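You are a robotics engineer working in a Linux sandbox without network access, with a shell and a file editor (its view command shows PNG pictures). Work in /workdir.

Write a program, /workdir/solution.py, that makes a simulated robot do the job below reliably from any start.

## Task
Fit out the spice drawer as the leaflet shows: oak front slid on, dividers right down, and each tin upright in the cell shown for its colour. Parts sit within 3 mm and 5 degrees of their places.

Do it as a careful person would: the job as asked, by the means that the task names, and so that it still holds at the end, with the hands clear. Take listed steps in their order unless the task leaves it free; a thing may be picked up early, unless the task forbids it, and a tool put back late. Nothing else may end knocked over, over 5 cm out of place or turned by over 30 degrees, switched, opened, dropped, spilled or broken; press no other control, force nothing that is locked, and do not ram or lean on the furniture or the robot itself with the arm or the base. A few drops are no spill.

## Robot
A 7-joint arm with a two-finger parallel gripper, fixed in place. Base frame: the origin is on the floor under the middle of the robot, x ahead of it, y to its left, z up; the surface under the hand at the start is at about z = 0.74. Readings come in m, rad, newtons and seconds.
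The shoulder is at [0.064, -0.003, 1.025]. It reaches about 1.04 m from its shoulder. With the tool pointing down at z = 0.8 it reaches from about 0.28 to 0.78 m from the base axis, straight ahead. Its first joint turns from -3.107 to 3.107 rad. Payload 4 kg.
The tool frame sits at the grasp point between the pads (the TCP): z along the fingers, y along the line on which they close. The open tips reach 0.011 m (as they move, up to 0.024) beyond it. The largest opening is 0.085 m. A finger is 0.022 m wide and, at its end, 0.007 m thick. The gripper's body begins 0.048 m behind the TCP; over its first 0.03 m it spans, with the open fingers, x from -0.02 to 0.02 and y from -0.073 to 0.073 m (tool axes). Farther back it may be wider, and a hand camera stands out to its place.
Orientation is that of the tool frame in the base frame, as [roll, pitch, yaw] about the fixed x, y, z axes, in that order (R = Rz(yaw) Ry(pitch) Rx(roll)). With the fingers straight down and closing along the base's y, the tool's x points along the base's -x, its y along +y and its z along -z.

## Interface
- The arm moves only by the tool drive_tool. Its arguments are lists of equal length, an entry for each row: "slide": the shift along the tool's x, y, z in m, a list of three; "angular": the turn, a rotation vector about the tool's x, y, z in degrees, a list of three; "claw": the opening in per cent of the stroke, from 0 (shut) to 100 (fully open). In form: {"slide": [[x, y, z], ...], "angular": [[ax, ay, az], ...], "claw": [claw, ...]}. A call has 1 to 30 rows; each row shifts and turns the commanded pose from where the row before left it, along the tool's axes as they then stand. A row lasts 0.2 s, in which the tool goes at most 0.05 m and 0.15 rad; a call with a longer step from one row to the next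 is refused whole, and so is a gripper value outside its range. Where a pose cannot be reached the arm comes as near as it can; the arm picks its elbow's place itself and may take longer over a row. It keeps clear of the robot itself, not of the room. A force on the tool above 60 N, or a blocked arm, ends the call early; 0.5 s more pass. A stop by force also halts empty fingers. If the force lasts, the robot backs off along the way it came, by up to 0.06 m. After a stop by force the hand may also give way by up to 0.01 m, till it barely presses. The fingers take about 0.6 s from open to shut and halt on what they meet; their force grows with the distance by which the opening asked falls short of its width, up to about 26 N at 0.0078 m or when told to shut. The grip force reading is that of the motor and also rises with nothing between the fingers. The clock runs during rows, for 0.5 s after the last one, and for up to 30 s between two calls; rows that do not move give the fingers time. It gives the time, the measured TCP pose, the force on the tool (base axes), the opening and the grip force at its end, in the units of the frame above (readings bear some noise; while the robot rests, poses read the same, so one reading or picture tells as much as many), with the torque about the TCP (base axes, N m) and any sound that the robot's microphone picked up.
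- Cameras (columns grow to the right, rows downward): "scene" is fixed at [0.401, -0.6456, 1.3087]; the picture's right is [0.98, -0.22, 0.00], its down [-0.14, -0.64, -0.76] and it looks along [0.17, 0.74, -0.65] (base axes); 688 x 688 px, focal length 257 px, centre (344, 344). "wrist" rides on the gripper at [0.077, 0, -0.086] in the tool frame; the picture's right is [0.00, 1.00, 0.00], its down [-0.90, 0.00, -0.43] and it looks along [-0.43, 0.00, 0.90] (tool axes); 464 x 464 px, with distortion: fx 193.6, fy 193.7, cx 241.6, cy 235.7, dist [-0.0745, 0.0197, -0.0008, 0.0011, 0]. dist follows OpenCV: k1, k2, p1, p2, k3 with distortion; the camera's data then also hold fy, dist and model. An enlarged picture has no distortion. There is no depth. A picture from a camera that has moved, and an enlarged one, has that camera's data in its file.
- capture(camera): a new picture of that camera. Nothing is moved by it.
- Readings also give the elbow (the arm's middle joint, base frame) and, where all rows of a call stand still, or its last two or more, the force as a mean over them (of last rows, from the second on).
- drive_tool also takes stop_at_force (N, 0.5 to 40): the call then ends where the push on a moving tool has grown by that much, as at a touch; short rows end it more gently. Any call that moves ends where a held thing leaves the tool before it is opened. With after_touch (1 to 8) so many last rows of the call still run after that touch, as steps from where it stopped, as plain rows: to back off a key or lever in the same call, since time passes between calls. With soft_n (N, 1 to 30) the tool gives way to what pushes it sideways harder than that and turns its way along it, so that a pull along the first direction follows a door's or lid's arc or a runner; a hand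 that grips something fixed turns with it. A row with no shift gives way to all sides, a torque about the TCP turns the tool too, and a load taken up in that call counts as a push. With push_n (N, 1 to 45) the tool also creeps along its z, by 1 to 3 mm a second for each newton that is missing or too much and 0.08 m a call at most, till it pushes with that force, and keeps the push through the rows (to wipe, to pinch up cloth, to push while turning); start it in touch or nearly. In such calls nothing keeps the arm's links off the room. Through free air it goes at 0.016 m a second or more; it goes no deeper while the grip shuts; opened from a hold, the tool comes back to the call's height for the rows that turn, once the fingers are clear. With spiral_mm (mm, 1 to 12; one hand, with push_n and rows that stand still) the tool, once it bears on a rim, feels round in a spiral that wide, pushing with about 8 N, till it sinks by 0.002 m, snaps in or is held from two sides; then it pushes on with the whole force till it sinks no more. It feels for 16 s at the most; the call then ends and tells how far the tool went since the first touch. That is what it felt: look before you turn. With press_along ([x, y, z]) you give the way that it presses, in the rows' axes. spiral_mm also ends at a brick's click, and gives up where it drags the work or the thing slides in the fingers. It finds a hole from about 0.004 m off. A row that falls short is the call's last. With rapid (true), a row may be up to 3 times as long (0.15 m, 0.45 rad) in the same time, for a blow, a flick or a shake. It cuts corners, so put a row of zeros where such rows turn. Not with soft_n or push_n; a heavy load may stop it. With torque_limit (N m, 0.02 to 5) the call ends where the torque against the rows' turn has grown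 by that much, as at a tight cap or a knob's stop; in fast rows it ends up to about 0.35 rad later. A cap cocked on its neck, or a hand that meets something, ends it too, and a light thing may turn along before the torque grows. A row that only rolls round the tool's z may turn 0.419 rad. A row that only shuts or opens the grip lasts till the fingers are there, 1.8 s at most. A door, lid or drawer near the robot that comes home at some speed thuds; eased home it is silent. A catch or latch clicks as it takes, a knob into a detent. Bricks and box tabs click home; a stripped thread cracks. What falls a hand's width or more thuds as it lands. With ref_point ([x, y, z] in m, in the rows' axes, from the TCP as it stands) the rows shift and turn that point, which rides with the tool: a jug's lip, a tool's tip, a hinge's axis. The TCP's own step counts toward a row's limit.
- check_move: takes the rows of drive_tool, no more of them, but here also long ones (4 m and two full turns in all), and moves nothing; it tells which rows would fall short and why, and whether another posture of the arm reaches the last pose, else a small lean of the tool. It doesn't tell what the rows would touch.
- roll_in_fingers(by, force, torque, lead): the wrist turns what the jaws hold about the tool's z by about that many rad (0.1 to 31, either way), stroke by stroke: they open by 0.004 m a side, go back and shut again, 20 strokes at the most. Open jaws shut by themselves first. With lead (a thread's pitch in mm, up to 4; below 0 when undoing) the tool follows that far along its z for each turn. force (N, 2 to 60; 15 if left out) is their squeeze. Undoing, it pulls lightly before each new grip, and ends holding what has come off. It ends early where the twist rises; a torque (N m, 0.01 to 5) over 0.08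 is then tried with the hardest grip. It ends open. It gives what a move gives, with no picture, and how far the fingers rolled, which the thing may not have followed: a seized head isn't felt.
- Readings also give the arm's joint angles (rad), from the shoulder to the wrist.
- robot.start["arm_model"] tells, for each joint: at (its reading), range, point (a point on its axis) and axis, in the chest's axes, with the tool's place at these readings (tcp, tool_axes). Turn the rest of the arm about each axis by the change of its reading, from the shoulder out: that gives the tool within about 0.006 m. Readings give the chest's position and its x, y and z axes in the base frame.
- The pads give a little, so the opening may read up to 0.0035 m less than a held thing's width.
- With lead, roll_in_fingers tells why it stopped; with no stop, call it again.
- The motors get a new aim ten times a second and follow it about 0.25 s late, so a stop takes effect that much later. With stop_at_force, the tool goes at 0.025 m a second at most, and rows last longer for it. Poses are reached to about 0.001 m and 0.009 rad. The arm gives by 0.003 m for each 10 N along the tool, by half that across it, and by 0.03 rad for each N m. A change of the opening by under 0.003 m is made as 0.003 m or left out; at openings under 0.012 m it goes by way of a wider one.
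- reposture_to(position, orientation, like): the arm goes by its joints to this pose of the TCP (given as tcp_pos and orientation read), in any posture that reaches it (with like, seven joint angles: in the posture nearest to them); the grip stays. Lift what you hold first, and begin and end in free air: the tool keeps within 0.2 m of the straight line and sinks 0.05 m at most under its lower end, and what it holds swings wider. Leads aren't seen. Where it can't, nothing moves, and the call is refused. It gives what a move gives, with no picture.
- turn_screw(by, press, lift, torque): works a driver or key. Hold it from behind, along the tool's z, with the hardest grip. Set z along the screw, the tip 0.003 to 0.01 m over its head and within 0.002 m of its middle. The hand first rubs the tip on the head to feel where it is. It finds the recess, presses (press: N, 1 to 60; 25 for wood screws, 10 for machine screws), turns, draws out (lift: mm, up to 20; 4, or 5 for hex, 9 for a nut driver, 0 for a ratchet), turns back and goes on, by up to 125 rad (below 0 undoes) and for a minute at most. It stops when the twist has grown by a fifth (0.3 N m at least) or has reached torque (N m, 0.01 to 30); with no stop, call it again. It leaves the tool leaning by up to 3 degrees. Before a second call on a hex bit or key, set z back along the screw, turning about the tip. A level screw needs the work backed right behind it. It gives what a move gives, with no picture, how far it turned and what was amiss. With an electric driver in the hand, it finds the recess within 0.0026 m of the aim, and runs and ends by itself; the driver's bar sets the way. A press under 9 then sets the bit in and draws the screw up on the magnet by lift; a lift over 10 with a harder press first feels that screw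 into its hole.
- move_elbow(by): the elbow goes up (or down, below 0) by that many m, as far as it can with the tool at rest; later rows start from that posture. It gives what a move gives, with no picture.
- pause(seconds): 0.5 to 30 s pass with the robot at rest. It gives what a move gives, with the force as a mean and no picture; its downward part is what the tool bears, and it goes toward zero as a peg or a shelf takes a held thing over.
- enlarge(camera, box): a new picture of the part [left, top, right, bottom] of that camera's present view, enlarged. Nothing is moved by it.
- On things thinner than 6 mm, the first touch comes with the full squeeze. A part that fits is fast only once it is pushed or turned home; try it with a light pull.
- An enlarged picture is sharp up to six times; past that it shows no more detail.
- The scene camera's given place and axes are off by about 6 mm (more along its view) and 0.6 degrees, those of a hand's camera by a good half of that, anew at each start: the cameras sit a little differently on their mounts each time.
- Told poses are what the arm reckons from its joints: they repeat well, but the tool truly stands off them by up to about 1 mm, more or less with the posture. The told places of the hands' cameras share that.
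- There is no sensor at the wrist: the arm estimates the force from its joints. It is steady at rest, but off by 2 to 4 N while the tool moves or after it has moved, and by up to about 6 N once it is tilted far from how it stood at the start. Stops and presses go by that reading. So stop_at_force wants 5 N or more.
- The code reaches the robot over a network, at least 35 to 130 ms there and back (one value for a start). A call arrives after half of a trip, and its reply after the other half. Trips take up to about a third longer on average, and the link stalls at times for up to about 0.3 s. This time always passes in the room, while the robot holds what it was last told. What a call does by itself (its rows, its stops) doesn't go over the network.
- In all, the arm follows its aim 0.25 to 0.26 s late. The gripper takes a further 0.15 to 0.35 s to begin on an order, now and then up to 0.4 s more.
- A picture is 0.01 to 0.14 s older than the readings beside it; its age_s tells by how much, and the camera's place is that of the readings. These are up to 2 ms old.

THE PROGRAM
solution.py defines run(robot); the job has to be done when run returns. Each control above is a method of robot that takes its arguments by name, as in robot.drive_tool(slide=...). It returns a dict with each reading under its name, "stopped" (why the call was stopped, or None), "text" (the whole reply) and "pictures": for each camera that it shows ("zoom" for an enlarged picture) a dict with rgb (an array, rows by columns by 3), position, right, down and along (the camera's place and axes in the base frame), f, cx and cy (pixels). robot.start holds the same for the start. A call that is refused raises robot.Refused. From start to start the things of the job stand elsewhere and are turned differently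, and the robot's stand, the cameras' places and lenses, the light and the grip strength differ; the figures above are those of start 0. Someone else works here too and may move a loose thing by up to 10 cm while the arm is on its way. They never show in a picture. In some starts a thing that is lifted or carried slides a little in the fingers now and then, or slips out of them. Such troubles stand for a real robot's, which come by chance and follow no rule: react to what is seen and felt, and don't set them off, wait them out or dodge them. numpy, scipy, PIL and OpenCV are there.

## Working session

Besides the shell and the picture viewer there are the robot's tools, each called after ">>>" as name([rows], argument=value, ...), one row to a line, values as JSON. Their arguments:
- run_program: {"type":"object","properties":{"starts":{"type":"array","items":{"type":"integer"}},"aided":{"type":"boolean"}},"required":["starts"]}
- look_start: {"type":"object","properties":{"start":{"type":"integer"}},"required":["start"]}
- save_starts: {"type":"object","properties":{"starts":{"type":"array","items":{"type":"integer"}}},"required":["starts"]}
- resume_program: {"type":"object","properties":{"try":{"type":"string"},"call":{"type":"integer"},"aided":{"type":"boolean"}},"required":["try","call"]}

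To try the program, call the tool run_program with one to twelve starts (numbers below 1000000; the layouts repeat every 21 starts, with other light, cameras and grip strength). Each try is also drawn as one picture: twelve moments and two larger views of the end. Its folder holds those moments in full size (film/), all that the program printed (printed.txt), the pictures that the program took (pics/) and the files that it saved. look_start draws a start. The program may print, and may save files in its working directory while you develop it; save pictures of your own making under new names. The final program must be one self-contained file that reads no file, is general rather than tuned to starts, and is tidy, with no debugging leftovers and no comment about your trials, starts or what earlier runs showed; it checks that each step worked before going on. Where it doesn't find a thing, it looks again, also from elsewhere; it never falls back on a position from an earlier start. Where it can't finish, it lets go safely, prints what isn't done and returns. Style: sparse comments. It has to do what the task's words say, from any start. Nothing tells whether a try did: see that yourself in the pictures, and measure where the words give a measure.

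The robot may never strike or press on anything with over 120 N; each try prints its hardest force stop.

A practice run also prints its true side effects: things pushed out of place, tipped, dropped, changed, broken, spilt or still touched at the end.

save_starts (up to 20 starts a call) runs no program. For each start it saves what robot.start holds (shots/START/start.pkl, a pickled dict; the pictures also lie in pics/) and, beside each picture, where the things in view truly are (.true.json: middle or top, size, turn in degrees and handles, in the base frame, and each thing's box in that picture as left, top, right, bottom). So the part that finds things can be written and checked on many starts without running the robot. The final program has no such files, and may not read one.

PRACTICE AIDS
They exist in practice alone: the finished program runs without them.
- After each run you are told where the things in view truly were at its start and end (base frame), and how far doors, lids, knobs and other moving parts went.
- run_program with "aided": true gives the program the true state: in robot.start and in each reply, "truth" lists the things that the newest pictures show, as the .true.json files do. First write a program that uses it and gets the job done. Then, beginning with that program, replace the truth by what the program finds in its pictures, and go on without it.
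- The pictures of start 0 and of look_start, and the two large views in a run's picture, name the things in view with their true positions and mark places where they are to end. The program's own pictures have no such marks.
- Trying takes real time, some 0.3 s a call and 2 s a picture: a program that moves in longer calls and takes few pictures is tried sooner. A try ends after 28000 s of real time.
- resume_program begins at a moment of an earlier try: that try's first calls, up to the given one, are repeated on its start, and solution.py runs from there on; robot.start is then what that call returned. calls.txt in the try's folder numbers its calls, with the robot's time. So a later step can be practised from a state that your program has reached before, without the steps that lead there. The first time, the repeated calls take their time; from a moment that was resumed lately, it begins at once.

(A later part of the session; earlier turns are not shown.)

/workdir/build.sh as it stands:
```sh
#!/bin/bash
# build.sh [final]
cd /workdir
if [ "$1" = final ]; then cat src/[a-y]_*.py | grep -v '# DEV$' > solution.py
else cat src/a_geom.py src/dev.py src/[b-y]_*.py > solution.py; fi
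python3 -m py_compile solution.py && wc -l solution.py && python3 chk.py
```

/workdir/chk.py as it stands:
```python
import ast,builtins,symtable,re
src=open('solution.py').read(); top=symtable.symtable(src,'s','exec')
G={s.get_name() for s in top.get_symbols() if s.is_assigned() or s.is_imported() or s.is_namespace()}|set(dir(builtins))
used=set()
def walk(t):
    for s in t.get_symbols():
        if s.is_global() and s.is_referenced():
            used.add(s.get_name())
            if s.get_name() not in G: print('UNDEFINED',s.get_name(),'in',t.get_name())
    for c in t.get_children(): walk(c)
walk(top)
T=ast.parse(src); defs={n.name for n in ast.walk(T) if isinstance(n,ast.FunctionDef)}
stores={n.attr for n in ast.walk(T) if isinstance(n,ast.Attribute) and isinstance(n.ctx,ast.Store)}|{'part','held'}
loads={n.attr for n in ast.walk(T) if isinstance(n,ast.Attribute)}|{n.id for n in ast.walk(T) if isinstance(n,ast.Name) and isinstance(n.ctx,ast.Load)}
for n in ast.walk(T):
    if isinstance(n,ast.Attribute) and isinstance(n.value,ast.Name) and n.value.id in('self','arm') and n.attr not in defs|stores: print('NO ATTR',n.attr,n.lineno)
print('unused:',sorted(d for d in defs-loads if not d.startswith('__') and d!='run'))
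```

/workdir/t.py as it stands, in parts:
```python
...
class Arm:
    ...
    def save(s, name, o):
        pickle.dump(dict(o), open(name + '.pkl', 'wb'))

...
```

>>> resume_program(try="058_start133", call=285)

```text
start 133: the program ran to its end; ended at 797 s after 105 calls; force stops 0; side effects: none; picture: runs/060_start133/film.png
truly, at the start (base frame, m): oak drawer front middle [0.698, -0.365, 0.786], turned 13.0 degrees; long divider middle [0.793, -0.048, 0.767], turned -91.0 degrees; short divider middle [0.716, -0.122, 0.767], turned -91.0 degrees; short divider middle [0.719, 0.03, 0.767], turned -91.0 degrees; short divider middle [0.754, -0.123, 0.767], turned -91.0 degrees; short divider middle [0.757, 0.029, 0.767], turned -91.0 degrees; cinnamon tin middle [0.614, 0.286, 0.782], turned -131.0 degrees; paprika tin middle [0.52, 0.169, 0.782], turned -74.0 degrees; turmeric tin middle [0.43, -0.26, 0.782], turned -96.0 degrees; thyme tin middle [0.708, 0.159, 0.782], turned -66.0 degrees; cloves tin middle [0.431, 0.187, 0.782], turned 85.0 degrees; ginger tin middle [0.628, -0.302, 0.782], turned -100.0 degrees; poppy seeds tin middle [0.71, 0.257, 0.782], turned -122.0 degrees; mace tin middle [0.62, 0.165, 0.782], turned -84.0 degrees; nutmeg tin middle [0.484, -0.418, 0.782], turned 26.0 degrees; juniper tin middle [0.506, -0.302, 0.782], turned -27.0 degrees
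truly, at the end (base frame, m): oak drawer front middle [0.567, -0.227, 0.787], turned -90.0 degrees; long divider middle [0.567, -0.06, 0.769], turned 90.0 degrees; short divider middle [0.567, -0.03, 0.769], turned -180.0 degrees; short divider middle [0.567, -0.09, 0.769], turned -180.0 degrees; short divider middle [0.566, 0.031, 0.769], turned -180.0 degrees; short divider middle [0.567, -0.15, 0.769], turned -180.0 degrees; cinnamon tin middle [0.597, 0.06, 0.789], turned -69.0 degrees; paprika tin middle [0.596, 0.0, 0.789], turned -139.0 degrees; turmeric tin middle [0.596, -0.06, 0.789], turned -105.0 degrees; thyme tin middle [0.596, -0.119, 0.789], turned -125.0 degrees; cloves tin middle [0.598, -0.181, 0.789], turned -112.0 degrees; ginger tin middle [0.628, -0.302, 0.782], turned -100.0 degrees; poppy seeds tin middle [0.71, 0.257, 0.782], turned -122.0 degrees; mace tin middle [0.653, 0.241, 0.782], turned -72.0 degrees; nutmeg tin middle [0.484, -0.418, 0.782], turned 26.0 degrees; juniper tin middle [0.506, -0.302, 0.782], turned -27.0 degrees
```

```bash
cd /workdir; cat runs/060_start133/printed.txt; grep -v '^   shot\|^== ' runs/060_start133/log.txt | cut -c1-200 | grep -v '^   go' | head -80; grep -n -A14 '^drag' runs/060_start133/log.txt | cut -c1-220
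```

```text
drawer far [ 0.5666 -0.0592  0.7977] 0.54
find tin [0.77 0.62 0.78 0.3  0.59 0.7  0.27 0.31 0.29 0.19 0.16 0.19 0.1  0.15]
closer tin [ 0.6119 -0.6506  0.825 ] 0.0 0.06
closer tin [ 0.6262 -0.6423  0.825 ] 0.0 0.11
closer tin [ 0.5901 -0.1929  0.825 ] 0.0 0.13
rack [ 0.7563 -0.0446  0.7577] [ 0.629  1.114 -0.282] 0.47
near tin [ 0.4645 -0.0179  0.7623] -86 89 support 0.48 square 0.40 None
  final 0.49
near tin [ 0.4645 -0.0177  0.7637] 100 89 support 0.51 square 0.47 None
  final 0.61
  part tin [0.6523 0.2425 0.825 ] -0.0 0 mace
  part tin [ 0.4848 -0.4182  0.825 ] -0.0 0 nutmeg
  part tin [0.7095 0.2586 0.8249] 0.0 0 poppy seed
  part tin [ 0.6288 -0.3024  0.825 ] -0.0 0 ginger
  part tin [ 0.506  -0.302   0.8249] 0.0 0 juniper
  part tin [ 0.4683 -0.0603  0.764 ] 95.1 90 cloves
choose cloves tin margin 9.0
drag tin [ 0.4726 -0.0173  0.8117] [ 0.4407 -0.0201  0.8117] (array([-0., -0.,  0.]), np.float64(0.13018723357622086)) True
near tin [ 0.4504 -0.0189  0.7638] -86 89 support 0.50 square 0.48 None
  final 0.61
drag tin [ 0.4585 -0.0185  0.8117] [ 0.4266 -0.0211  0.8117] (array([-0., -0.,  0.]), np.float64(0.1293316074702111)) True
near tin [ 0.4316 -0.0206  0.7636] 92 89 support 0.54 square 0.50 None
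  final 0.63
grasp tin 1.4 [ 0.4309 -0.0401  0.7725] yaw -74 lean [38.79  -9.661  0.   ] 0.048 0.078 pad [ -8.793   0.    -23.253]
aside [ 0.68  -0.39   0.825] 0.0 lean (array([ 0.2372, -0.8851,  0.    ]), np.float64(0.8321091970978847))
lower left 12.3
near tin [ 0.681  -0.3886  0.7832] 15 1 support 0.53 square 0.46 None
  final 0.66
grasp tin 0.14 [ 0.6791 -0.3877  0.8204] yaw -32 lean [-4.245 -6.781  0.   ] 0.048 0.072 pad [-1.542  0.    -4.591]
pre [ 0.6803 -0.3884  0.825 ] moved [-0.134  0.066  0.018] 0.0 support 0.5
grasp tin 0.14 [ 0.679  -0.3876  0.8204] yaw -32 lean [-4.245 -6.781  0.   ] 0.048 0.072 pad [-1.542  0.    -4.591]
hold [ 0.246 -0.239 -0.25 ] [-0.006 -0.007 -0.   ] 0.61
hold [ 0.02  -0.067  0.032] [-0.    -0.009  0.   ] 0.61
drawer now [ 0.675  0.427 -0.   ] [ 0.    -0.     0.065] 0.33
lower left -0.1
drawer now [-0.503 -2.083  0.   ] [-0.    -0.     0.012] 0.69
inspect cloves tin [1.655 0.073] 0.56
drawer now [0.016 0.041 0.   ] [-0.     0.     0.019] 0.66
inspect cloves tin [ 0.66 -0.87] 0.58
80:drag tin [ 0.4726 -0.0173  0.8117] [ 0.4407 -0.0201  0.8117] (array([-0., -0.,  0.]), np.float64(0.13018723357622086)) True
81-   go 641.8 [ 0.4726 -0.0172  0.873 ] miss [ 0.705 -0.075 -0.552] [ 0.093 -0.001  0.131] F [0.3 0.2 0.2] w 0.0 el 1.35 q [ 0.7  0.7  1.1  1.9 -0.7  1.   0.8]  
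82-   go 645.2 [ 0.4726 -0.0172  0.8037] miss [0.117 0.031 7.517] [ 0.092 -0.115  0.077] F [0.4 0.5 0.8] w 0.0 el 1.32 q [ 0.6  0.8  1.   2.  -0.9  0.9  0.9]  stopped in row 2: the force on the tool changed by as much as
83-   go 648.4 [ 0.4407 -0.0201  0.8082] miss [1.171 0.23  2.997] [ 0.09   0.291 -0.035] F [1.2 0.5 7.2] w 0.0 el 1.34 q [ 0.6  0.7  1.   2.1 -0.9  0.8  1. ]  
84-   go 651.9 [ 0.4427 -0.1134  0.8836] miss [ 0.136 -0.242  0.299] [-0.019  0.116 -0.138] F [-0.6  0.9  0.8] w 0.0852 el 1.29 q [ 0.6  0.9  1.5  1.9 -0.9  1.3 -0.3]  
85-== round tin
86-   shot 21 round tin
87-   go 655.1 [ 0.5267 -0.0118  0.8837] miss [0.03  1.122 0.321] [ 0.021  0.116 -0.266] F [ 0.1 -0.2  0.2] w 0.0852 el 1.33 q [ 0.6  0.8  1.1  1.7 -0.7  1.1  0.8]  
88-== round tin
89-   shot 22 round tin
90-   go 658.3 [0.4252 0.0721 0.8836] miss [0.007 0.582 0.199] [-0.322  0.111 -0.16 ] F [-0.8  0.4  0.7] w 0.0852 el 1.41 q [ 0.7  0.4  0.7  2.  -0.4  0.8  1.9]  
91-== round tin
92-   shot 23 round tin
93-near tin [ 0.4504 -0.0189  0.7638] -86 89 support 0.50 square 0.48 None
94-  final 0.61
95:drag tin [ 0.4585 -0.0185  0.8117] [ 0.4266 -0.0211  0.8117] (array([-0., -0.,  0.]), np.float64(0.1293316074702111)) True
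96-   go 676.5 [ 0.4586 -0.0185  0.873 ] miss [-0.26  -0.421  0.245] [ 0.092 -0.06   0.347] F [-0.7 -0.1  1.7] w 0.0 el 1.35 q [ 0.7  0.7  1.1  2.  -0.7  1.   0.8]  
97-   go 679.8 [ 0.4585 -0.0185  0.8037] miss [-0.477 -0.836  7.784] [ 0.089 -0.055  0.226] F [-0.5  0.1 -0.1] w 0.0 el 1.33 q [ 0.6  0.8  1.   2.  -0.9  0.9  1. ]  stopped in row 2: the force on the tool changed by as m
98-   go 683.0 [ 0.4266 -0.0211  0.8085] miss [ 1.558 -0.095  2.701] [ 0.022  0.169 -0.228] F [ 0.6 -2.1  6.3] w 0.0 el 1.34 q [ 0.6  0.7  1.   2.1 -0.9  0.8  1. ]  
99-   go 686.5 [ 0.4285 -0.1147  0.8837] miss [0.808 0.594 0.404] [0.088 0.231 0.07 ] F [-0.4 -0.3  1.4] w 0.0852 el 1.30 q [ 0.6  0.8  1.5  2.  -0.9  1.2 -0.2]  
100-== round tin
101-   shot 24 round tin
102-   go 689.7 [ 0.513  -0.0137  0.8837] miss [-0.227  0.268  0.322] [-0.094 -0.176  0.058] F [-1.5  0.1  1.4] w 0.0852 el 1.34 q [ 0.6  0.7  1.1  1.8 -0.7  1.1  0.8]  
103-== round tin
104-   shot 25 round tin
105-   go 692.9 [0.412  0.071  0.8837] miss [-1.087 -0.183 -0.076] [-0.211  0.172 -0.009] F [ 0.  -1.4  1. ] w 0.0852 el 1.41 q [ 0.8  0.4  0.8  2.1 -0.4  0.8  1.9]  
106-== round tin
107-   shot 26 round tin
108-near tin [ 0.4316 -0.0206  0.7636] 92 89 support 0.54 square 0.50 None
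109-  final 0.63
```

```bash
cd /workdir && ./build.sh final && cp solution.py final_061.py && cp -r src src_bak13 && grep -n "DEV\|log(\|tag(\|_REC\|pickle\|open(" solution.py | head
```

```text
1742 solution.py
unused: []
273:        self.tone = np.log(self.smooth + 60) * 160
652:    return float(np.exp(say @ np.log(total / (count + 3) + 0.03) / say.sum())) if count.any() else 0.0
731:            apart = ((np.log(colours + 25)[:, None, None] - np.log(ramps + 25)) ** 2).sum(-1)
734:            row[:] = *-weight @ np.log(likely / (likely.sum(1, keepdims=True) + 1e-3) + 0.02), weight.sum()
746:            lid = np.log(shot.sample(shot.smooth, uv) + 15).mean(2)
763:            wall = np.log(shot.sample(shot.smooth, uv) + 15).mean(2)
```

>>> run_program(starts=[139,140,141,142,143,144,145,146,147,148,149,150])

```text
start 139: the program ran to its end; ended at 704 s after 380 calls; force stops 0; side effects: none; picture: runs/061_start139/film.png
truly, at the start (base frame, m): oak drawer front middle [0.755, -0.444, 0.786], turned -16.0 degrees; long divider middle [0.756, -0.095, 0.767], turned -87.0 degrees; short divider middle [0.684, -0.175, 0.767], turned -87.0 degrees; short divider middle [0.676, -0.023, 0.767], turned -87.0 degrees; short divider middle [0.721, -0.173, 0.767], turned -87.0 degrees; short divider middle [0.714, -0.021, 0.767], turned -87.0 degrees; cinnamon tin middle [0.506, 0.075, 0.782], turned -97.0 degrees; paprika tin middle [0.417, 0.066, 0.782], turned -77.0 degrees; turmeric tin middle [0.509, -0.525, 0.782], turned -104.0 degrees; thyme tin middle [0.688, 0.085, 0.782], turned -73.0 degrees; cloves tin middle [0.508, 0.153, 0.782], turned -48.0 degrees; ginger tin middle [0.652, -0.386, 0.782], turned -136.0 degrees; poppy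 seeds tin middle [0.723, 0.183, 0.782], turned -123.0 degrees; mace tin middle [0.611, 0.075, 0.782], turned -86.0 degrees; nutmeg tin middle [0.646, -0.517, 0.782], turned -106.0 degrees; juniper tin middle [0.426, -0.43, 0.782], turned -20.0 degrees
truly, at the end (base frame, m): oak drawer front middle [0.567, -0.325, 0.787], turned -90.0 degrees; long divider middle [0.567, -0.158, 0.769], turned 90.0 degrees; short divider middle [0.567, -0.128, 0.769], turned -180.0 degrees; short divider middle [0.567, -0.187, 0.769], turned -180.0 degrees; short divider middle [0.567, -0.067, 0.769], turned 180.0 degrees; short divider middle [0.567, -0.247, 0.769], turned -180.0 degrees; cinnamon tin middle [0.596, -0.037, 0.789], turned 179.0 degrees; paprika tin middle [0.598, -0.099, 0.789], turned -132.0 degrees; turmeric tin middle [0.597, -0.158, 0.789], turned -100.0 degrees; thyme tin middle [0.598, -0.217, 0.789], turned -126.0 degrees; cloves tin middle [0.598, -0.278, 0.789], turned -112.0 degrees; ginger tin middle [0.537, -0.037, 0.789], turned -148.0 degrees; poppy seeds tin middle [0.536, -0.098, 0.789], turned 177.0 degrees; mace tin middle [0.538, -0.157, 0.789], turned -138.0 degrees; nutmeg tin middle [0.537, -0.218, 0.789], turned -109.0 degrees; juniper tin middle [0.537, -0.277, 0.789], turned -15.0 degrees
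The drawer is fitted out.

start 140: the program ran to its end; ended at 661 s after 375 calls; force stops 0; side effects: none; picture: runs/061_start140/film.png
truly, at the start (base frame, m): oak drawer front middle [0.757, -0.281, 0.786], turned -3.0 degrees; long divider middle [0.768, -0.033, 0.767], turned -85.0 degrees; short divider middle [0.699, -0.115, 0.767], turned -85.0 degrees; short divider middle [0.686, 0.036, 0.767], turned -85.0 degrees; short divider middle [0.737, -0.112, 0.767], turned -85.0 degrees; short divider middle [0.724, 0.039, 0.767], turned -85.0 degrees; cinnamon tin middle [0.541, 0.189, 0.782], turned -108.0 degrees; paprika tin middle [0.394, 0.081, 0.782], turned -70.0 degrees; turmeric tin middle [0.527, -0.413, 0.782], turned -56.0 degrees; thyme tin middle [0.748, 0.188, 0.782], turned -64.0 degrees; cloves tin middle [0.562, 0.294, 0.782], turned -93.0 degrees; ginger tin middle [0.694, -0.265, 0.782], turned -100.0 degrees; poppy seeds tin middle [0.719, 0.304, 0.782], turned -86.0 degrees; mace tin middle [0.657, 0.177, 0.782], turned -110.0 degrees; nutmeg tin middle [0.695, -0.343, 0.782], turned -94.0 degrees; juniper tin middle [0.59, -0.287, 0.782], turned -81.0 degrees
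truly, at the end (base frame, m): oak drawer front middle [0.565, -0.227, 0.787], turned -90.0 degrees; long divider middle [0.565, -0.06, 0.769], turned 90.0 degrees; short divider middle [0.565, -0.03, 0.769], turned 180.0 degrees; short divider middle [0.565, -0.09, 0.769], turned 180.0 degrees; short divider middle [0.566, 0.03, 0.769], turned 180.0 degrees; short divider middle [0.564, -0.15, 0.769], turned 180.0 degrees; cinnamon tin middle [0.595, 0.059, 0.789], turned -85.0 degrees; paprika tin middle [0.594, 0.0, 0.789], turned -39.0 degrees; turmeric tin middle [0.594, -0.06, 0.789], turned -60.0 degrees; thyme tin middle [0.594, -0.119, 0.789], turned -125.0 degrees; cloves tin middle [0.595, -0.179, 0.789], turned -169.0 degrees; ginger tin middle [0.536, 0.061, 0.789], turned -18.0 degrees; poppy seeds tin middle [0.534, -0.001, 0.789], turned -66.0 degrees; mace tin middle [0.535, -0.06, 0.789], turned -171.0 degrees; nutmeg tin middle [0.534, -0.12, 0.789], turned -111.0 degrees; juniper tin middle [0.534, -0.179, 0.789], turned -53.0 degrees
The drawer is fitted out.

start 141: the program ran to its end; ended at 715 s after 408 calls; force stops 0; side effects: none; picture: runs/061_start141/film.png
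truly, at the start (base frame, m): oak drawer front middle [0.747, -0.422, 0.786], turned -8.0 degrees; long divider middle [0.754, -0.177, 0.767], turned -84.0 degrees; short divider middle [0.687, -0.26, 0.767], turned -84.0 degrees; short divider middle [0.671, -0.109, 0.767], turned -84.0 degrees; short divider middle [0.724, -0.256, 0.767], turned -84.0 degrees; short divider middle [0.708, -0.105, 0.767], turned -84.0 degrees; cinnamon tin middle [0.626, 0.149, 0.782], turned -103.0 degrees; paprika tin middle [0.436, 0.009, 0.782], turned -111.0 degrees; turmeric tin middle [0.505, -0.549, 0.782], turned -101.0 degrees; thyme tin middle [0.72, 0.02, 0.782], turned -81.0 degrees; cloves tin middle [0.546, 0.017, 0.782], turned -56.0 degrees; ginger tin middle [0.619, -0.459, 0.782], turned -145.0 degrees; poppy seeds tin middle [0.719, 0.113, 0.782], turned -132.0 degrees; mace tin middle [0.643, 0.029, 0.782], turned -70.0 degrees; nutmeg tin middle [0.66, -0.555, 0.782], turned -81.0 degrees; juniper tin middle [0.452, -0.472, 0.782], turned -82.0 degrees
truly, at the end (base frame, m): oak drawer front middle [0.568, -0.374, 0.787], turned -90.0 degrees; long divider middle [0.568, -0.206, 0.769], turned 90.0 degrees; short divider middle [0.568, -0.236, 0.769], turned -180.0 degrees; short divider middle [0.568, -0.296, 0.769], turned -180.0 degrees; short divider middle [0.568, -0.176, 0.769], turned -180.0 degrees; short divider middle [0.567, -0.116, 0.769], turned -180.0 degrees; cinnamon tin middle [0.597, -0.086, 0.789], turned -162.0 degrees; paprika tin middle [0.598, -0.146, 0.789], turned -164.0 degrees; turmeric tin middle [0.597, -0.206, 0.789], turned -94.0 degrees; thyme tin middle [0.598, -0.266, 0.789], turned -127.0 degrees; cloves tin middle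 [0.598, -0.326, 0.789], turned -107.0 degrees; ginger tin middle [0.537, -0.087, 0.789], turned -150.0 degrees; poppy seeds tin middle [0.537, -0.146, 0.789], turned 173.0 degrees; mace tin middle [0.537, -0.207, 0.789], turned -117.0 degrees; nutmeg tin middle [0.536, -0.266, 0.789], turned -83.0 degrees; juniper tin middle [0.538, -0.326, 0.789], turned -77.0 degrees
paprika tin: the tin is no longer where it was
The drawer is fitted out.

start 142: the program ran to its end; ended at 2211 s after 898 calls; force stops 0; side effects: none; picture: runs/061_start142/film.png
truly, at the start (base frame, m): oak drawer front middle [0.738, -0.427, 0.786], turned 29.0 degrees; long divider middle [0.769, -0.154, 0.767], turned -83.0 degrees; short divider middle [0.703, -0.239, 0.767], turned -83.0 degrees; short divider middle [0.684, -0.089, 0.767], turned -83.0 degrees; short divider middle [0.741, -0.235, 0.767], turned -83.0 degrees; short divider middle [0.722, -0.084, 0.767], turned -83.0 degrees; cinnamon tin middle [0.614, 0.117, 0.782], turned -103.0 degrees; paprika tin middle [0.469, 0.026, 0.782], turned -105.0 degrees; turmeric tin middle [0.466, -0.557, 0.782], turned -118.0 degrees; thyme tin middle [0.686, 0.025, 0.782], turned -82.0 degrees; cloves tin middle [0.472, 0.103, 0.782], turned -63.0 degrees; ginger tin middle [0.637, -0.445, 0.782], turned -127.0 degrees; poppy seeds tin middle [0.714, 0.111, 0.782], turned -103.0 degrees; mace tin middle [0.611, -0.009, 0.782], turned -88.0 degrees; nutmeg tin middle [0.546, -0.577, 0.782], turned 175.0 degrees; juniper tin middle [0.514, -0.436, 0.782], turned -17.0 degrees
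truly, at the end (base frame, m): oak drawer front middle [0.57, -0.374, 0.787], turned -90.0 degrees; long divider middle [0.569, -0.207, 0.769], turned 90.0 degrees; short divider middle [0.569, -0.117, 0.769], turned -180.0 degrees; short divider middle [0.569, -0.236, 0.769], turned 180.0 degrees; short divider middle [0.569, -0.176, 0.769], turned -180.0 degrees; short divider middle [0.569, -0.296, 0.769], turned -180.0 degrees; cinnamon tin middle [0.6, -0.085, 0.789], turned -160.0 degrees; paprika tin middle [0.6, -0.146, 0.789], turned 177.0 degrees; turmeric tin middle [0.6, -0.206, 0.789], turned -108.0 degrees; thyme tin middle [0.601, -0.266, 0.789], turned -129.0 degrees; cloves tin middle [0.6, -0.327, 0.789], turned -125.0 degrees; ginger tin middle [0.538, -0.085, 0.789], turned -120.0 degrees; poppy seeds tin middle [0.539, -0.147, 0.789], turned -157.0 degrees; mace tin middle [0.538, -0.206, 0.789], turned -57.0 degrees; nutmeg tin middle [0.539, -0.267, 0.789], turned -180.0 degrees; juniper tin middle [0.539, -0.326, 0.789], turned -3.0 degrees
short divider 3: the short divider slipped out of the fingers
short divider 4: the short divider slipped out of the fingers
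short divider 4: the short divider does not stand yet
short divider 4: the short divider slipped out of the fingers
short divider 4: the short divider does not stand yet
short divider 4: the short divider does not stand yet
The drawer is fitted out.

start 143: the program ran to its end; ended at 937 s after 481 calls; force stops 0; side effects: none; picture: runs/061_start143/film.png
truly, at the start (base frame, m): oak drawer front middle [0.788, -0.27, 0.786], turned 13.0 degrees; long divider middle [0.748, 0.019, 0.767], turned -87.0 degrees; short divider middle [0.676, -0.061, 0.767], turned -87.0 degrees; short divider middle [0.668, 0.091, 0.767], turned -87.0 degrees; short divider middle [0.714, -0.059, 0.767], turned -87.0 degrees; short divider middle [0.706, 0.093, 0.767], turned -87.0 degrees; cinnamon tin middle [0.611, 0.341, 0.782], turned -94.0 degrees; paprika tin middle [0.432, 0.162, 0.782], turned -107.0 degrees; turmeric tin middle [0.524, -0.385, 0.782], turned -91.0 degrees; thyme tin middle [0.674, 0.239, 0.782], turned -85.0 degrees; cloves tin middle [0.447, 0.283, 0.782], turned -65.0 degrees; ginger tin middle [0.695, -0.244, 0.782], turned -114.0 degrees; poppy seeds tin middle [0.717, 0.319, 0.782], turned -141.0 degrees; mace tin middle [0.608, 0.235, 0.782], turned -90.0 degrees; nutmeg tin middle [0.679, -0.328, 0.782], turned -101.0 degrees; juniper tin middle [0.606, -0.249, 0.782], turned -44.0 degrees
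truly, at the end (base frame, m): oak drawer front middle [0.569, -0.171, 0.787], turned -90.0 degrees; long divider middle [0.568, -0.004, 0.769], turned 90.0 degrees; short divider middle [0.567, 0.026, 0.769], turned -180.0 degrees; short divider middle [0.568, -0.094, 0.769], turned -180.0 degrees; short divider middle [0.568, -0.034, 0.769], turned -180.0 degrees; short divider middle [0.567, 0.086, 0.769], turned -180.0 degrees; cinnamon tin middle [0.597, 0.117, 0.789], turned -81.0 degrees; paprika tin middle [0.598, 0.057, 0.789], turned -85.0 degrees; turmeric tin middle [0.599, -0.004, 0.789], turned -92.0 degrees; thyme tin middle [0.599, -0.063, 0.789], turned -150.0 degrees; cloves tin middle [0.598, -0.124, 0.789], turned -146.0 degrees; ginger tin middle [0.538, 0.116, 0.789], turned -48.0 degrees; poppy seeds tin middle [0.537, 0.057, 0.789], turned -122.0 degrees; mace tin middle [0.538, -0.004, 0.789], turned -148.0 degrees; nutmeg tin middle [0.538, -0.064, 0.789], turned -119.0 degrees; juniper tin middle [0.538, -0.125, 0.789], turned -65.0 degrees
mace tin: the tin slipped out of the fingers
mace tin: the tin slipped out of the fingers
The drawer is fitted out.

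start 144: the program ran to its end; ended at 872 s after 460 calls; force stops 0; side effects: none; picture: runs/061_start144/film.png
truly, at the start (base frame, m): oak drawer front middle [0.764, -0.351, 0.786], turned -11.0 degrees; long divider middle [0.787, -0.088, 0.767], turned -96.0 degrees; short divider middle [0.703, -0.156, 0.767], turned -96.0 degrees; short divider middle [0.719, -0.005, 0.767], turned -96.0 degrees; short divider middle [0.741, -0.16, 0.767], turned -96.0 degrees; short divider middle [0.757, -0.008, 0.767], turned -96.0 degrees; cinnamon tin middle [0.62, 0.241, 0.782], turned -112.0 degrees; paprika tin middle [0.521, 0.114, 0.782], turned -87.0 degrees; turmeric tin middle [0.53, -0.419, 0.782], turned -95.0 degrees; thyme tin middle [0.687, 0.159, 0.782], turned -76.0 degrees; cloves tin middle [0.47, 0.229, 0.782], turned -85.0 degrees; ginger tin middle [0.666, -0.355, 0.782], turned -50.0 degrees; poppy seeds tin middle [0.756, 0.249, 0.782], turned 3.0 degrees; mace tin middle [0.61, 0.104, 0.782], turned -93.0 degrees; nutmeg tin middle [0.55, -0.332, 0.782], turned -54.0 degrees; juniper tin middle [0.422, -0.328, 0.782], turned 141.0 degrees
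truly, at the end (base frame, m): oak drawer front middle [0.575, -0.28, 0.787], turned -90.0 degrees; long divider middle [0.575, -0.113, 0.769], turned 90.0 degrees; short divider middle [0.575, -0.083, 0.769], turned 180.0 degrees; short divider middle [0.575, -0.203, 0.769], turned 180.0 degrees; short divider middle [0.575, -0.142, 0.769], turned 180.0 degrees; short divider middle [0.575, -0.023, 0.769], turned 180.0 degrees; cinnamon tin middle [0.606, 0.007, 0.789], turned -90.0 degrees; paprika tin middle [0.605, -0.053, 0.789], turned -145.0 degrees; turmeric tin middle [0.605, -0.114, 0.789], turned -98.0 degrees; thyme tin middle [0.605, -0.174, 0.789], turned -135.0 degrees; cloves tin middle [0.605, -0.233, 0.789], turned -160.0 degrees; ginger tin middle [0.546, 0.009, 0.789], turned 25.0 degrees; poppy seeds tin middle [0.545, -0.053, 0.789], turned -61.0 degrees; mace tin middle [0.546, -0.113, 0.789], turned 169.0 degrees; nutmeg tin middle [0.545, -0.173, 0.789], turned -19.0 degrees; juniper tin middle [0.545, -0.234, 0.789], turned 138.0 degrees
mace tin: the tin slipped out of the fingers
The drawer is fitted out.

start 145: the program ran to its end; ended at 662 s after 380 calls; force stops 0; side effects: none; picture: runs/061_start145/film.png
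truly, at the start (base frame, m): oak drawer front middle [0.721, -0.31, 0.786], turned -9.0 degrees; long divider middle [0.763, 0.028, 0.767], turned -94.0 degrees; short divider middle [0.682, -0.043, 0.767], turned -94.0 degrees; short divider middle [0.693, 0.109, 0.767], turned -94.0 degrees; short divider middle [0.72, -0.045, 0.767], turned -94.0 degrees; short divider middle [0.73, 0.106, 0.767], turned -94.0 degrees; cinnamon tin middle [0.627, 0.338, 0.782], turned -125.0 degrees; paprika tin middle [0.481, 0.207, 0.782], turned -26.0 degrees; turmeric tin middle [0.415, -0.314, 0.782], turned -71.0 degrees; thyme tin middle [0.69, 0.233, 0.782], turned -84.0 degrees; cloves tin middle [0.473, 0.289, 0.782], turned -37.0 degrees; ginger tin middle [0.635, -0.238, 0.782], turned -109.0 degrees; poppy seeds tin middle [0.789, 0.223, 0.782], turned -93.0 degrees; mace tin middle [0.583, 0.236, 0.782], turned -81.0 degrees; nutmeg tin middle [0.577, -0.371, 0.782], turned -80.0 degrees; juniper tin middle [0.516, -0.239, 0.782], turned -54.0 degrees
truly, at the end (base frame, m): oak drawer front middle [0.57, -0.174, 0.787], turned -91.0 degrees; long divider middle [0.572, -0.007, 0.769], turned 89.0 degrees; short divider middle [0.572, -0.037, 0.769], turned 179.0 degrees; short divider middle [0.573, 0.083, 0.769], turned 180.0 degrees; short divider middle [0.572, 0.023, 0.769], turned 179.0 degrees; short divider middle [0.571, -0.097, 0.769], turned 179.0 degrees; cinnamon tin middle [0.605, 0.113, 0.789], turned -111.0 degrees; paprika tin middle [0.605, 0.054, 0.789], turned -23.0 degrees; turmeric tin middle [0.602, -0.008, 0.789], turned -75.0 degrees; thyme tin middle [0.602, -0.068, 0.789], turned -149.0 degrees; cloves tin middle [0.602, -0.128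, 0.789], turned -117.0 degrees; ginger tin middle [0.544, 0.114, 0.789], turned -12.0 degrees; poppy seeds tin middle [0.543, 0.053, 0.789], turned -65.0 degrees; mace tin middle [0.541, -0.006, 0.789], turned -151.0 degrees; nutmeg tin middle [0.541, -0.066, 0.789], turned -90.0 degrees; juniper tin middle [0.541, -0.127, 0.789], turned -42.0 degrees
The drawer is fitted out.

start 146: the program ran to its end; ended at 669 s after 381 calls; force stops 0; side effects: none; picture: runs/061_start146/film.png
truly, at the start (base frame, m): oak drawer front middle [0.684, -0.375, 0.786], turned 8.0 degrees; long divider middle [0.781, -0.06, 0.767], turned -89.0 degrees; short divider middle [0.705, -0.137, 0.767], turned -89.0 degrees; short divider middle [0.704, 0.015, 0.767], turned -89.0 degrees; short divider middle [0.743, -0.136, 0.767], turned -89.0 degrees; short divider middle [0.742, 0.016, 0.767], turned -89.0 degrees; cinnamon tin middle [0.618, 0.237, 0.782], turned -140.0 degrees; paprika tin middle [0.515, 0.119, 0.782], turned -75.0 degrees; turmeric tin middle [0.482, -0.427, 0.782], turned -17.0 degrees; thyme tin middle [0.704, 0.125, 0.782], turned -89.0 degrees; cloves tin middle [0.421, 0.169, 0.782], turned 157.0 degrees; ginger tin middle [0.707, -0.245, 0.782], turned -91.0 degrees; poppy seeds tin middle [0.74, 0.194, 0.782], turned -90.0 degrees; mace tin middle [0.612, 0.105, 0.782], turned -81.0 degrees; nutmeg tin middle [0.604, -0.349, 0.782], turned -61.0 degrees; juniper tin middle [0.429, -0.338, 0.782], turned -31.0 degrees
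truly, at the end (base frame, m): oak drawer front middle [0.573, -0.274, 0.787], turned -90.0 degrees; long divider middle [0.574, -0.107, 0.769], turned 90.0 degrees; short divider middle [0.574, -0.137, 0.769], turned 180.0 degrees; short divider middle [0.574, -0.017, 0.769], turned 180.0 degrees; short divider middle [0.574, -0.077, 0.769], turned 180.0 degrees; short divider middle [0.574, -0.197, 0.769], turned 180.0 degrees; cinnamon tin middle [0.605, 0.013, 0.789], turned -119.0 degrees; paprika tin middle [0.605, -0.046, 0.789], turned -135.0 degrees; turmeric tin middle [0.605, -0.106, 0.789], turned -17.0 degrees; thyme tin middle [0.604, -0.167, 0.789], turned -145.0 degrees; cloves tin middle [0.604, -0.227, 0.789], turned 86.0 degrees; ginger tin middle [0.544, 0.015, 0.789], turned -26.0 degrees; poppy seeds tin middle [0.545, -0.046, 0.789], turned -151.0 degrees; mace tin middle [0.544, -0.107, 0.789], turned -167.0 degrees; nutmeg tin middle [0.544, -0.166, 0.789], turned -74.0 degrees; juniper tin middle [0.543, -0.228, 0.789], turned -34.0 degrees
The drawer is fitted out.

start 147: the program ran to its end; ended at 643 s after 368 calls; force stops 0; side effects: none; picture: runs/061_start147/film.png
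truly, at the start (base frame, m): oak drawer front middle [0.751, -0.314, 0.786], turned 14.0 degrees; long divider middle [0.785, -0.006, 0.767], turned -85.0 degrees; short divider middle [0.715, -0.088, 0.767], turned -85.0 degrees; short divider middle [0.703, 0.063, 0.767], turned -85.0 degrees; short divider middle [0.753, -0.085, 0.767], turned -85.0 degrees; short divider middle [0.741, 0.066, 0.767], turned -85.0 degrees; cinnamon tin middle [0.505, 0.166, 0.782], turned -154.0 degrees; paprika tin middle [0.388, 0.165, 0.782], turned 8.0 degrees; turmeric tin middle [0.42, -0.275, 0.782], turned -114.0 degrees; thyme tin middle [0.71, 0.175, 0.782], turned -78.0 degrees; cloves tin middle [0.566, 0.255, 0.782], turned 50.0 degrees; ginger tin middle [0.635, -0.302, 0.782], turned 130.0 degrees; poppy seeds tin middle [0.746, 0.271, 0.782], turned -94.0 degrees; mace tin middle [0.594, 0.148, 0.782], turned -100.0 degrees; nutmeg tin middle [0.597, -0.395, 0.782], turned -82.0 degrees; juniper tin middle [0.528, -0.283, 0.782], turned -68.0 degrees
truly, at the end (base frame, m): oak drawer front middle [0.569, -0.229, 0.787], turned -90.0 degrees; long divider middle [0.569, -0.062, 0.769], turned 90.0 degrees; short divider middle [0.568, -0.092, 0.769], turned 180.0 degrees; short divider middle [0.569, 0.028, 0.769], turned 180.0 degrees; short divider middle [0.569, -0.032, 0.769], turned 180.0 degrees; short divider middle [0.569, -0.152, 0.769], turned 180.0 degrees; cinnamon tin middle [0.599, 0.057, 0.789], turned -129.0 degrees; paprika tin middle [0.599, -0.003, 0.789], turned -64.0 degrees; turmeric tin middle [0.599, -0.062, 0.789], turned -122.0 degrees; thyme tin middle [0.598, -0.123, 0.789], turned -138.0 degrees; cloves tin middle [0.599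, -0.181, 0.789], turned -21.0 degrees; ginger tin middle [0.54, 0.058, 0.789], turned -143.0 degrees; poppy seeds tin middle [0.539, -0.002, 0.789], turned -161.0 degrees; mace tin middle [0.539, -0.061, 0.789], turned 170.0 degrees; nutmeg tin middle [0.539, -0.122, 0.789], turned -90.0 degrees; juniper tin middle [0.538, -0.182, 0.789], turned -37.0 degrees
The drawer is fitted out.

start 148: the program ran to its end; ended at 645 s after 367 calls; force stops 0; side effects: none; picture: runs/061_start148/film.png
truly, at the start (base frame, m): oak drawer front middle [0.721, -0.293, 0.786], turned -35.0 degrees; long divider middle [0.786, 0.022, 0.767], turned -95.0 degrees; short divider middle [0.703, -0.046, 0.767], turned -95.0 degrees; short divider middle [0.718, 0.105, 0.767], turned -95.0 degrees; short divider middle [0.741, -0.05, 0.767], turned -95.0 degrees; short divider middle [0.755, 0.102, 0.767], turned -95.0 degrees; cinnamon tin middle [0.639, 0.317, 0.782], turned -157.0 degrees; paprika tin middle [0.412, 0.111, 0.782], turned 94.0 degrees; turmeric tin middle [0.403, -0.364, 0.782], turned -152.0 degrees; thyme tin middle [0.698, 0.233, 0.782], turned -60.0 degrees; cloves tin middle [0.517, 0.221, 0.782], turned -60.0 degrees; ginger tin middle [0.703, -0.161, 0.782], turned -151.0 degrees; poppy seeds tin middle [0.768, 0.318, 0.782], turned -139.0 degrees; mace tin middle [0.613, 0.213, 0.782], turned -81.0 degrees; nutmeg tin middle [0.551, -0.28, 0.782], turned -40.0 degrees; juniper tin middle [0.44, -0.218, 0.782], turned -62.0 degrees
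truly, at the end (base frame, m): oak drawer front middle [0.568, -0.176, 0.787], turned -90.0 degrees; long divider middle [0.568, -0.009, 0.769], turned 90.0 degrees; short divider middle [0.569, -0.039, 0.769], turned 180.0 degrees; short divider middle [0.569, 0.081, 0.769], turned 180.0 degrees; short divider middle [0.569, 0.021, 0.769], turned 180.0 degrees; short divider middle [0.568, -0.099, 0.769], turned 180.0 degrees; cinnamon tin middle [0.6, 0.111, 0.789], turned -141.0 degrees; paprika tin middle [0.599, 0.051, 0.789], turned 121.0 degrees; turmeric tin middle [0.6, -0.009, 0.789], turned -150.0 degrees; thyme tin middle [0.599, -0.07, 0.789], turned -125.0 degrees; cloves tin middle [0.599, -0.129, 0.789], turned -131.0 degrees; ginger tin middle [0.538, 0.112, 0.789], turned -92.0 degrees; poppy seeds tin middle [0.539, 0.051, 0.789], turned -118.0 degrees; mace tin middle [0.539, -0.009, 0.789], turned -148.0 degrees; nutmeg tin middle [0.539, -0.069, 0.789], turned -56.0 degrees; juniper tin middle [0.538, -0.129, 0.789], turned -92.0 degrees
The drawer is fitted out.

start 149: the program ran to its end; ended at 739 s after 410 calls; force stops 0; side effects: none; picture: runs/061_start149/film.png
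truly, at the start (base frame, m): oak drawer front middle [0.775, -0.306, 0.786], turned 9.0 degrees; long divider middle [0.788, -0.021, 0.767], turned -90.0 degrees; short divider middle [0.712, -0.097, 0.767], turned -90.0 degrees; short divider middle [0.712, 0.055, 0.767], turned -90.0 degrees; short divider middle [0.75, -0.097, 0.767], turned -90.0 degrees; short divider middle [0.75, 0.055, 0.767], turned -90.0 degrees; cinnamon tin middle [0.649, 0.264, 0.782], turned 63.0 degrees; paprika tin middle [0.508, 0.16, 0.782], turned -129.0 degrees; turmeric tin middle [0.479, -0.436, 0.782], turned -60.0 degrees; thyme tin middle [0.728, 0.168, 0.782], turned -81.0 degrees; cloves tin middle [0.419, 0.277, 0.782], turned -52.0 degrees; ginger tin middle [0.664, -0.307, 0.782], turned -153.0 degrees; poppy seeds tin middle [0.745, 0.242, 0.782], turned -81.0 degrees; mace tin middle [0.609, 0.178, 0.782], turned -102.0 degrees; nutmeg tin middle [0.539, -0.304, 0.782], turned -74.0 degrees; juniper tin middle [0.45, -0.283, 0.782], turned -80.0 degrees
truly, at the end (base frame, m): oak drawer front middle [0.572, -0.222, 0.787], turned -90.0 degrees; long divider middle [0.572, -0.056, 0.769], turned 90.0 degrees; short divider middle [0.572, 0.034, 0.769], turned 180.0 degrees; short divider middle [0.571, -0.145, 0.769], turned 180.0 degrees; short divider middle [0.572, -0.026, 0.769], turned 180.0 degrees; short divider middle [0.572, -0.086, 0.769], turned 180.0 degrees; cinnamon tin middle [0.603, 0.066, 0.789], turned 84.0 degrees; paprika tin middle [0.603, 0.005, 0.789], turned -104.0 degrees; turmeric tin middle [0.602, -0.056, 0.789], turned -59.0 degrees; thyme tin middle [0.602, -0.115, 0.789], turned -156.0 degrees; cloves tin middle [0.602, -0.176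, 0.789], turned -134.0 degrees; ginger tin middle [0.542, 0.066, 0.789], turned -82.0 degrees; poppy seeds tin middle [0.542, 0.006, 0.789], turned -56.0 degrees; mace tin middle [0.542, -0.056, 0.789], turned -165.0 degrees; nutmeg tin middle [0.542, -0.116, 0.789], turned -87.0 degrees; juniper tin middle [0.541, -0.175, 0.789], turned -89.0 degrees
The drawer is fitted out.

start 150: the program ran to its end; ended at 669 s after 368 calls; force stops 0; side effects: none; picture: runs/061_start150/film.png
truly, at the start (base frame, m): oak drawer front middle [0.753, -0.295, 0.786], turned 37.0 degrees; long divider middle [0.766, 0.046, 0.767], turned -94.0 degrees; short divider middle [0.685, -0.024, 0.767], turned -94.0 degrees; short divider middle [0.695, 0.127, 0.767], turned -94.0 degrees; short divider middle [0.723, -0.027, 0.767], turned -94.0 degrees; short divider middle [0.733, 0.125, 0.767], turned -94.0 degrees; cinnamon tin middle [0.608, 0.315, 0.782], turned -124.0 degrees; paprika tin middle [0.538, 0.208, 0.782], turned -90.0 degrees; turmeric tin middle [0.429, -0.255, 0.782], turned -84.0 degrees; thyme tin middle [0.702, 0.233, 0.782], turned -74.0 degrees; cloves tin middle [0.464, 0.339, 0.782], turned -37.0 degrees; ginger tin middle [0.615, -0.238, 0.782], turned -102.0 degrees; poppy seeds tin middle [0.683, 0.316, 0.782], turned -94.0 degrees; mace tin middle [0.624, 0.22, 0.782], turned -92.0 degrees; nutmeg tin middle [0.603, -0.365, 0.782], turned -94.0 degrees; juniper tin middle [0.509, -0.292, 0.782], turned -33.0 degrees
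truly, at the end (base frame, m): oak drawer front middle [0.565, -0.175, 0.787], turned -90.0 degrees; long divider middle [0.565, -0.008, 0.769], turned 90.0 degrees; short divider middle [0.565, 0.082, 0.769], turned -180.0 degrees; short divider middle [0.566, -0.098, 0.769], turned -180.0 degrees; short divider middle [0.565, 0.022, 0.769], turned -180.0 degrees; short divider middle [0.565, -0.038, 0.769], turned -180.0 degrees; cinnamon tin middle [0.595, 0.113, 0.789], turned -109.0 degrees; paprika tin middle [0.594, 0.052, 0.789], turned -69.0 degrees; turmeric tin middle [0.595, -0.007, 0.789], turned -94.0 degrees; thyme tin middle [0.595, -0.068, 0.789], turned -139.0 degrees; cloves tin middle [0.596, -0.128, 0.789], turned -122.0 degrees; ginger tin middle [0.535, 0.111, 0.789], turned 11.0 degrees; poppy seeds tin middle [0.534, 0.052, 0.789], turned -76.0 degrees; mace tin middle [0.534, -0.008, 0.789], turned -159.0 degrees; nutmeg tin middle [0.534, -0.069, 0.789], turned -105.0 degrees; juniper tin middle [0.535, -0.127, 0.789], turned -45.0 degrees
The drawer is fitted out.
```

```bash
cd /workdir && ls runs/061_start142 && cat > /tmp/chk61.py <<'EOF'
import numpy as np
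D={
139:((.567,-.325),(.567,-.158),0,[(.567,-.128),(.567,-.187),(.567,-.067),(.567,-.247)],[(.596,-.037),(.598,-.099),(.597,-.158),(.598,-.217),(.598,-.278),(.537,-.037),(.536,-.098),(.538,-.157),(.537,-.218),(.537,-.277)]),
140:((.565,-.227),(.565,-.06),0,[(.565,-.03),(.565,-.09),(.566,.03),(.564,-.15)],[(.595,.059),(.594,0),(.594,-.06),(.594,-.119),(.595,-.179),(.536,.061),(.534,-.001),(.535,-.06),(.534,-.12),(.534,-.179)]),
141:((.568,-.374),(.568,-.206),0,[(.568,-.236),(.568,-.296),(.568,-.176),(.567,-.116)],[(.597,-.086),(.598,-.146),(.597,-.206),(.598,-.266),(.598,-.326),(.537,-.087),(.537,-.146),(.537,-.207),(.536,-.266),(.538,-.326)]),
142:((.57,-.374),(.569,-.207),0,[(.569,-.117),(.569,-.236),(.569,-.176),(.569,-.296)],[(.6,-.085),(.6,-.146),(.6,-.206),(.601,-.266),(.6,-.327),(.538,-.085),(.539,-.147),(.538,-.206),(.539,-.267),(.539,-.326)]),
143:((.569,-.171),(.568,-.004),0,[(.567,.026),(.568,-.094),(.568,-.034),(.567,.086)],[(.597,.117),(.598,.057),(.599,-.004),(.599,-.063),(.598,-.124),(.538,.116),(.537,.057),(.538,-.004),(.538,-.064),(.538,-.125)]),
144:((.575,-.28),(.575,-.113),0,[(.575,-.083),(.575,-.203),(.575,-.142),(.575,-.023)],[(.606,.007),(.605,-.053),(.605,-.114),(.605,-.174),(.605,-.233),(.546,.009),(.545,-.053),(.546,-.113),(.545,-.173),(.545,-.234)]),
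145:((.57,-.174),(.572,-.007),0,[(.572,-.037),(.573,.083),(.572,.023),(.571,-.097)],[(.605,.113),(.605,.054),(.602,-.008),(.602,-.068),(.602,-.128),(.544,.114),(.543,.053),(.541,-.006),(.541,-.066),(.541,-.127)]),
146:((.573,-.274),(.574,-.107),0,[(.574,-.137),(.574,-.017),(.574,-.077),(.574,-.197)],[(.605,.013),(.605,-.046),(.605,-.106),(.604,-.167),(.604,-.227),(.544,.015),(.545,-.046),(.544,-.107),(.544,-.166),(.543,-.228)]),
147:((.569,-.229),(.569,-.062),0,[(.568,-.092),(.569,.028),(.569,-.032),(.569,-.152)],[(.599,.057),(.599,-.003),(.599,-.062),(.598,-.123),(.599,-.181),(.54,.058),(.539,-.002),(.539,-.061),(.539,-.122),(.538,-.182)]),
148:((.568,-.176),(.568,-.009),0,[(.569,-.039),(.569,.081),(.569,.021),(.568,-.099)],[(.6,.111),(.599,.051),(.6,-.009),(.599,-.07),(.599,-.129),(.538,.112),(.539,.051),(.539,-.009),(.539,-.069),(.538,-.129)]),
149:((.572,-.222),(.572,-.056),0,[(.572,.034),(.571,-.145),(.572,-.026),(.572,-.086)],[(.603,.066),(.603,.005),(.602,-.056),(.602,-.115),(.602,-.176),(.542,.066),(.542,.006),(.542,-.056),(.542,-.116),(.541,-.175)]),
150:((.565,-.175),(.565,-.008),0,[(.565,.082),(.566,-.098),(.565,.022),(.565,-.038)],[(.595,.113),(.594,.052),(.595,-.007),(.595,-.068),(.596,-.128),(.535,.111),(.534,.052),(.534,-.008),(.534,-.069),(.535,-.127)]),
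}
for s,(f,l,_,sh,t) in D.items():
    sh=np.array(sorted(sh,key=lambda p:p[1])); pts=np.vstack([sh,l,f])
    k=np.polyfit(pts[:,1],pts[:,0],1); c=np.r_[np.polyval(k,sh[:,1].mean()),sh[:,1].mean()]
    u=np.array([k[0],1]);u/=np.linalg.norm(u);v=np.array([u[1],-u[0]])
    want=np.array([c+(2-i%5)*.06*u+(.5-i//5)*.06*v for i in range(10)])
    e=np.linalg.norm(np.array(t)-want,axis=1)*1e3
    print(s,'tin max %.1f'%e.max(),'front %.1f'%(np.linalg.norm(np.array(f)-(c-.167*u))*1e3))
EOF
python3 /tmp/chk61.py
```

```text
calls.txt
film
film.png
pics
printed.txt
solution.py
139 tin max 2.0 front 0.7
140 tin max 1.8 front 0.6
141 tin max 1.9 front 1.0
142 tin max 1.8 front 0.8
143 tin max 1.4 front 0.1
144 tin max 2.0 front 0.3
145 tin max 2.7 front 0.1
146 tin max 1.9 front 0.4
147 tin max 1.3 front 0.2
148 tin max 1.4 front 0.1
149 tin max 2.0 front 0.8
150 tin max 1.5 front 0.4
```

View /workdir/runs/061_start142/film.png

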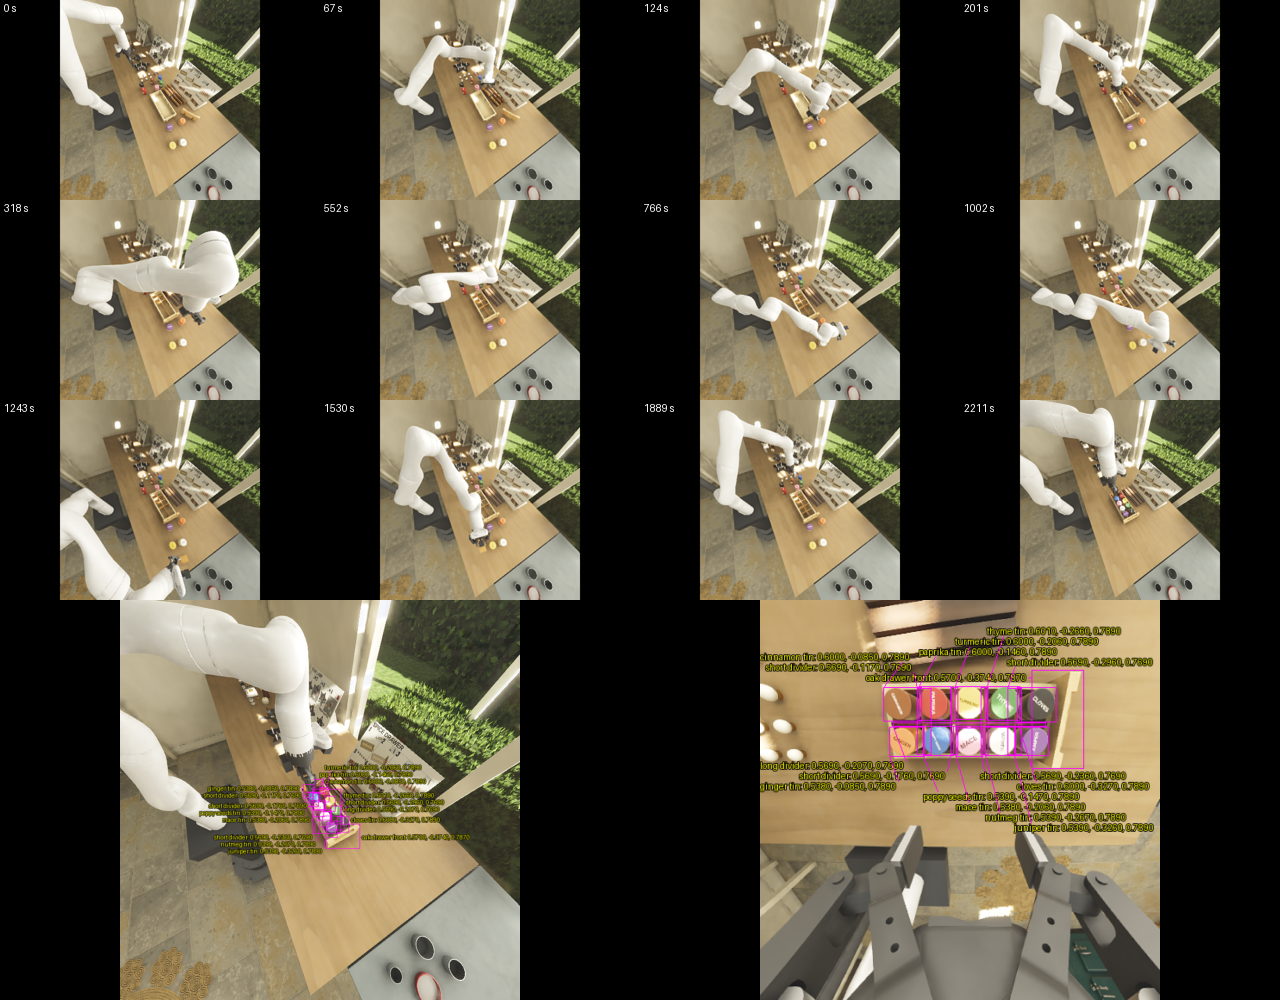

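```bash
cd /workdir && ls runs/061_start143/film runs/061_start143/pics | head -30; python3 - <<'EOF'
from PIL import Image, ImageDraw
W=Image.new('RGB',(1600,900))
for i,s in enumerate(range(139,151)):
    im=Image.open(f'runs/061_start{s}/film.png').crop((860,660,1100,795+45)).resize((400,300),Image.LANCZOS)
    ImageDraw.Draw(im).text((5,5),str(s),fill=(255,255,255))
    W.paste(im,(i%4*400,i//4*300))
W.save('/tmp/ends.png')
EOF
```

```text
runs/061_start143/film:
00_0s.png
01_59s.png
02_88s.png
03_125s.png
04_166s.png
05_239s.png
06_303s.png
07_422s.png
08_523s.png
09_717s.png
10_843s.png
11_937s.png

runs/061_start143/pics:
000_scene.json
000_scene.png
000_wrist.json
000_wrist.png
005_zoom.json
005_zoom.png
007_zoom.json
007_zoom.png
010_zoom.json
010_zoom.png
012_zoom.json
012_zoom.png
014_zoom.json
014_zoom.png
017_zoom.json
```

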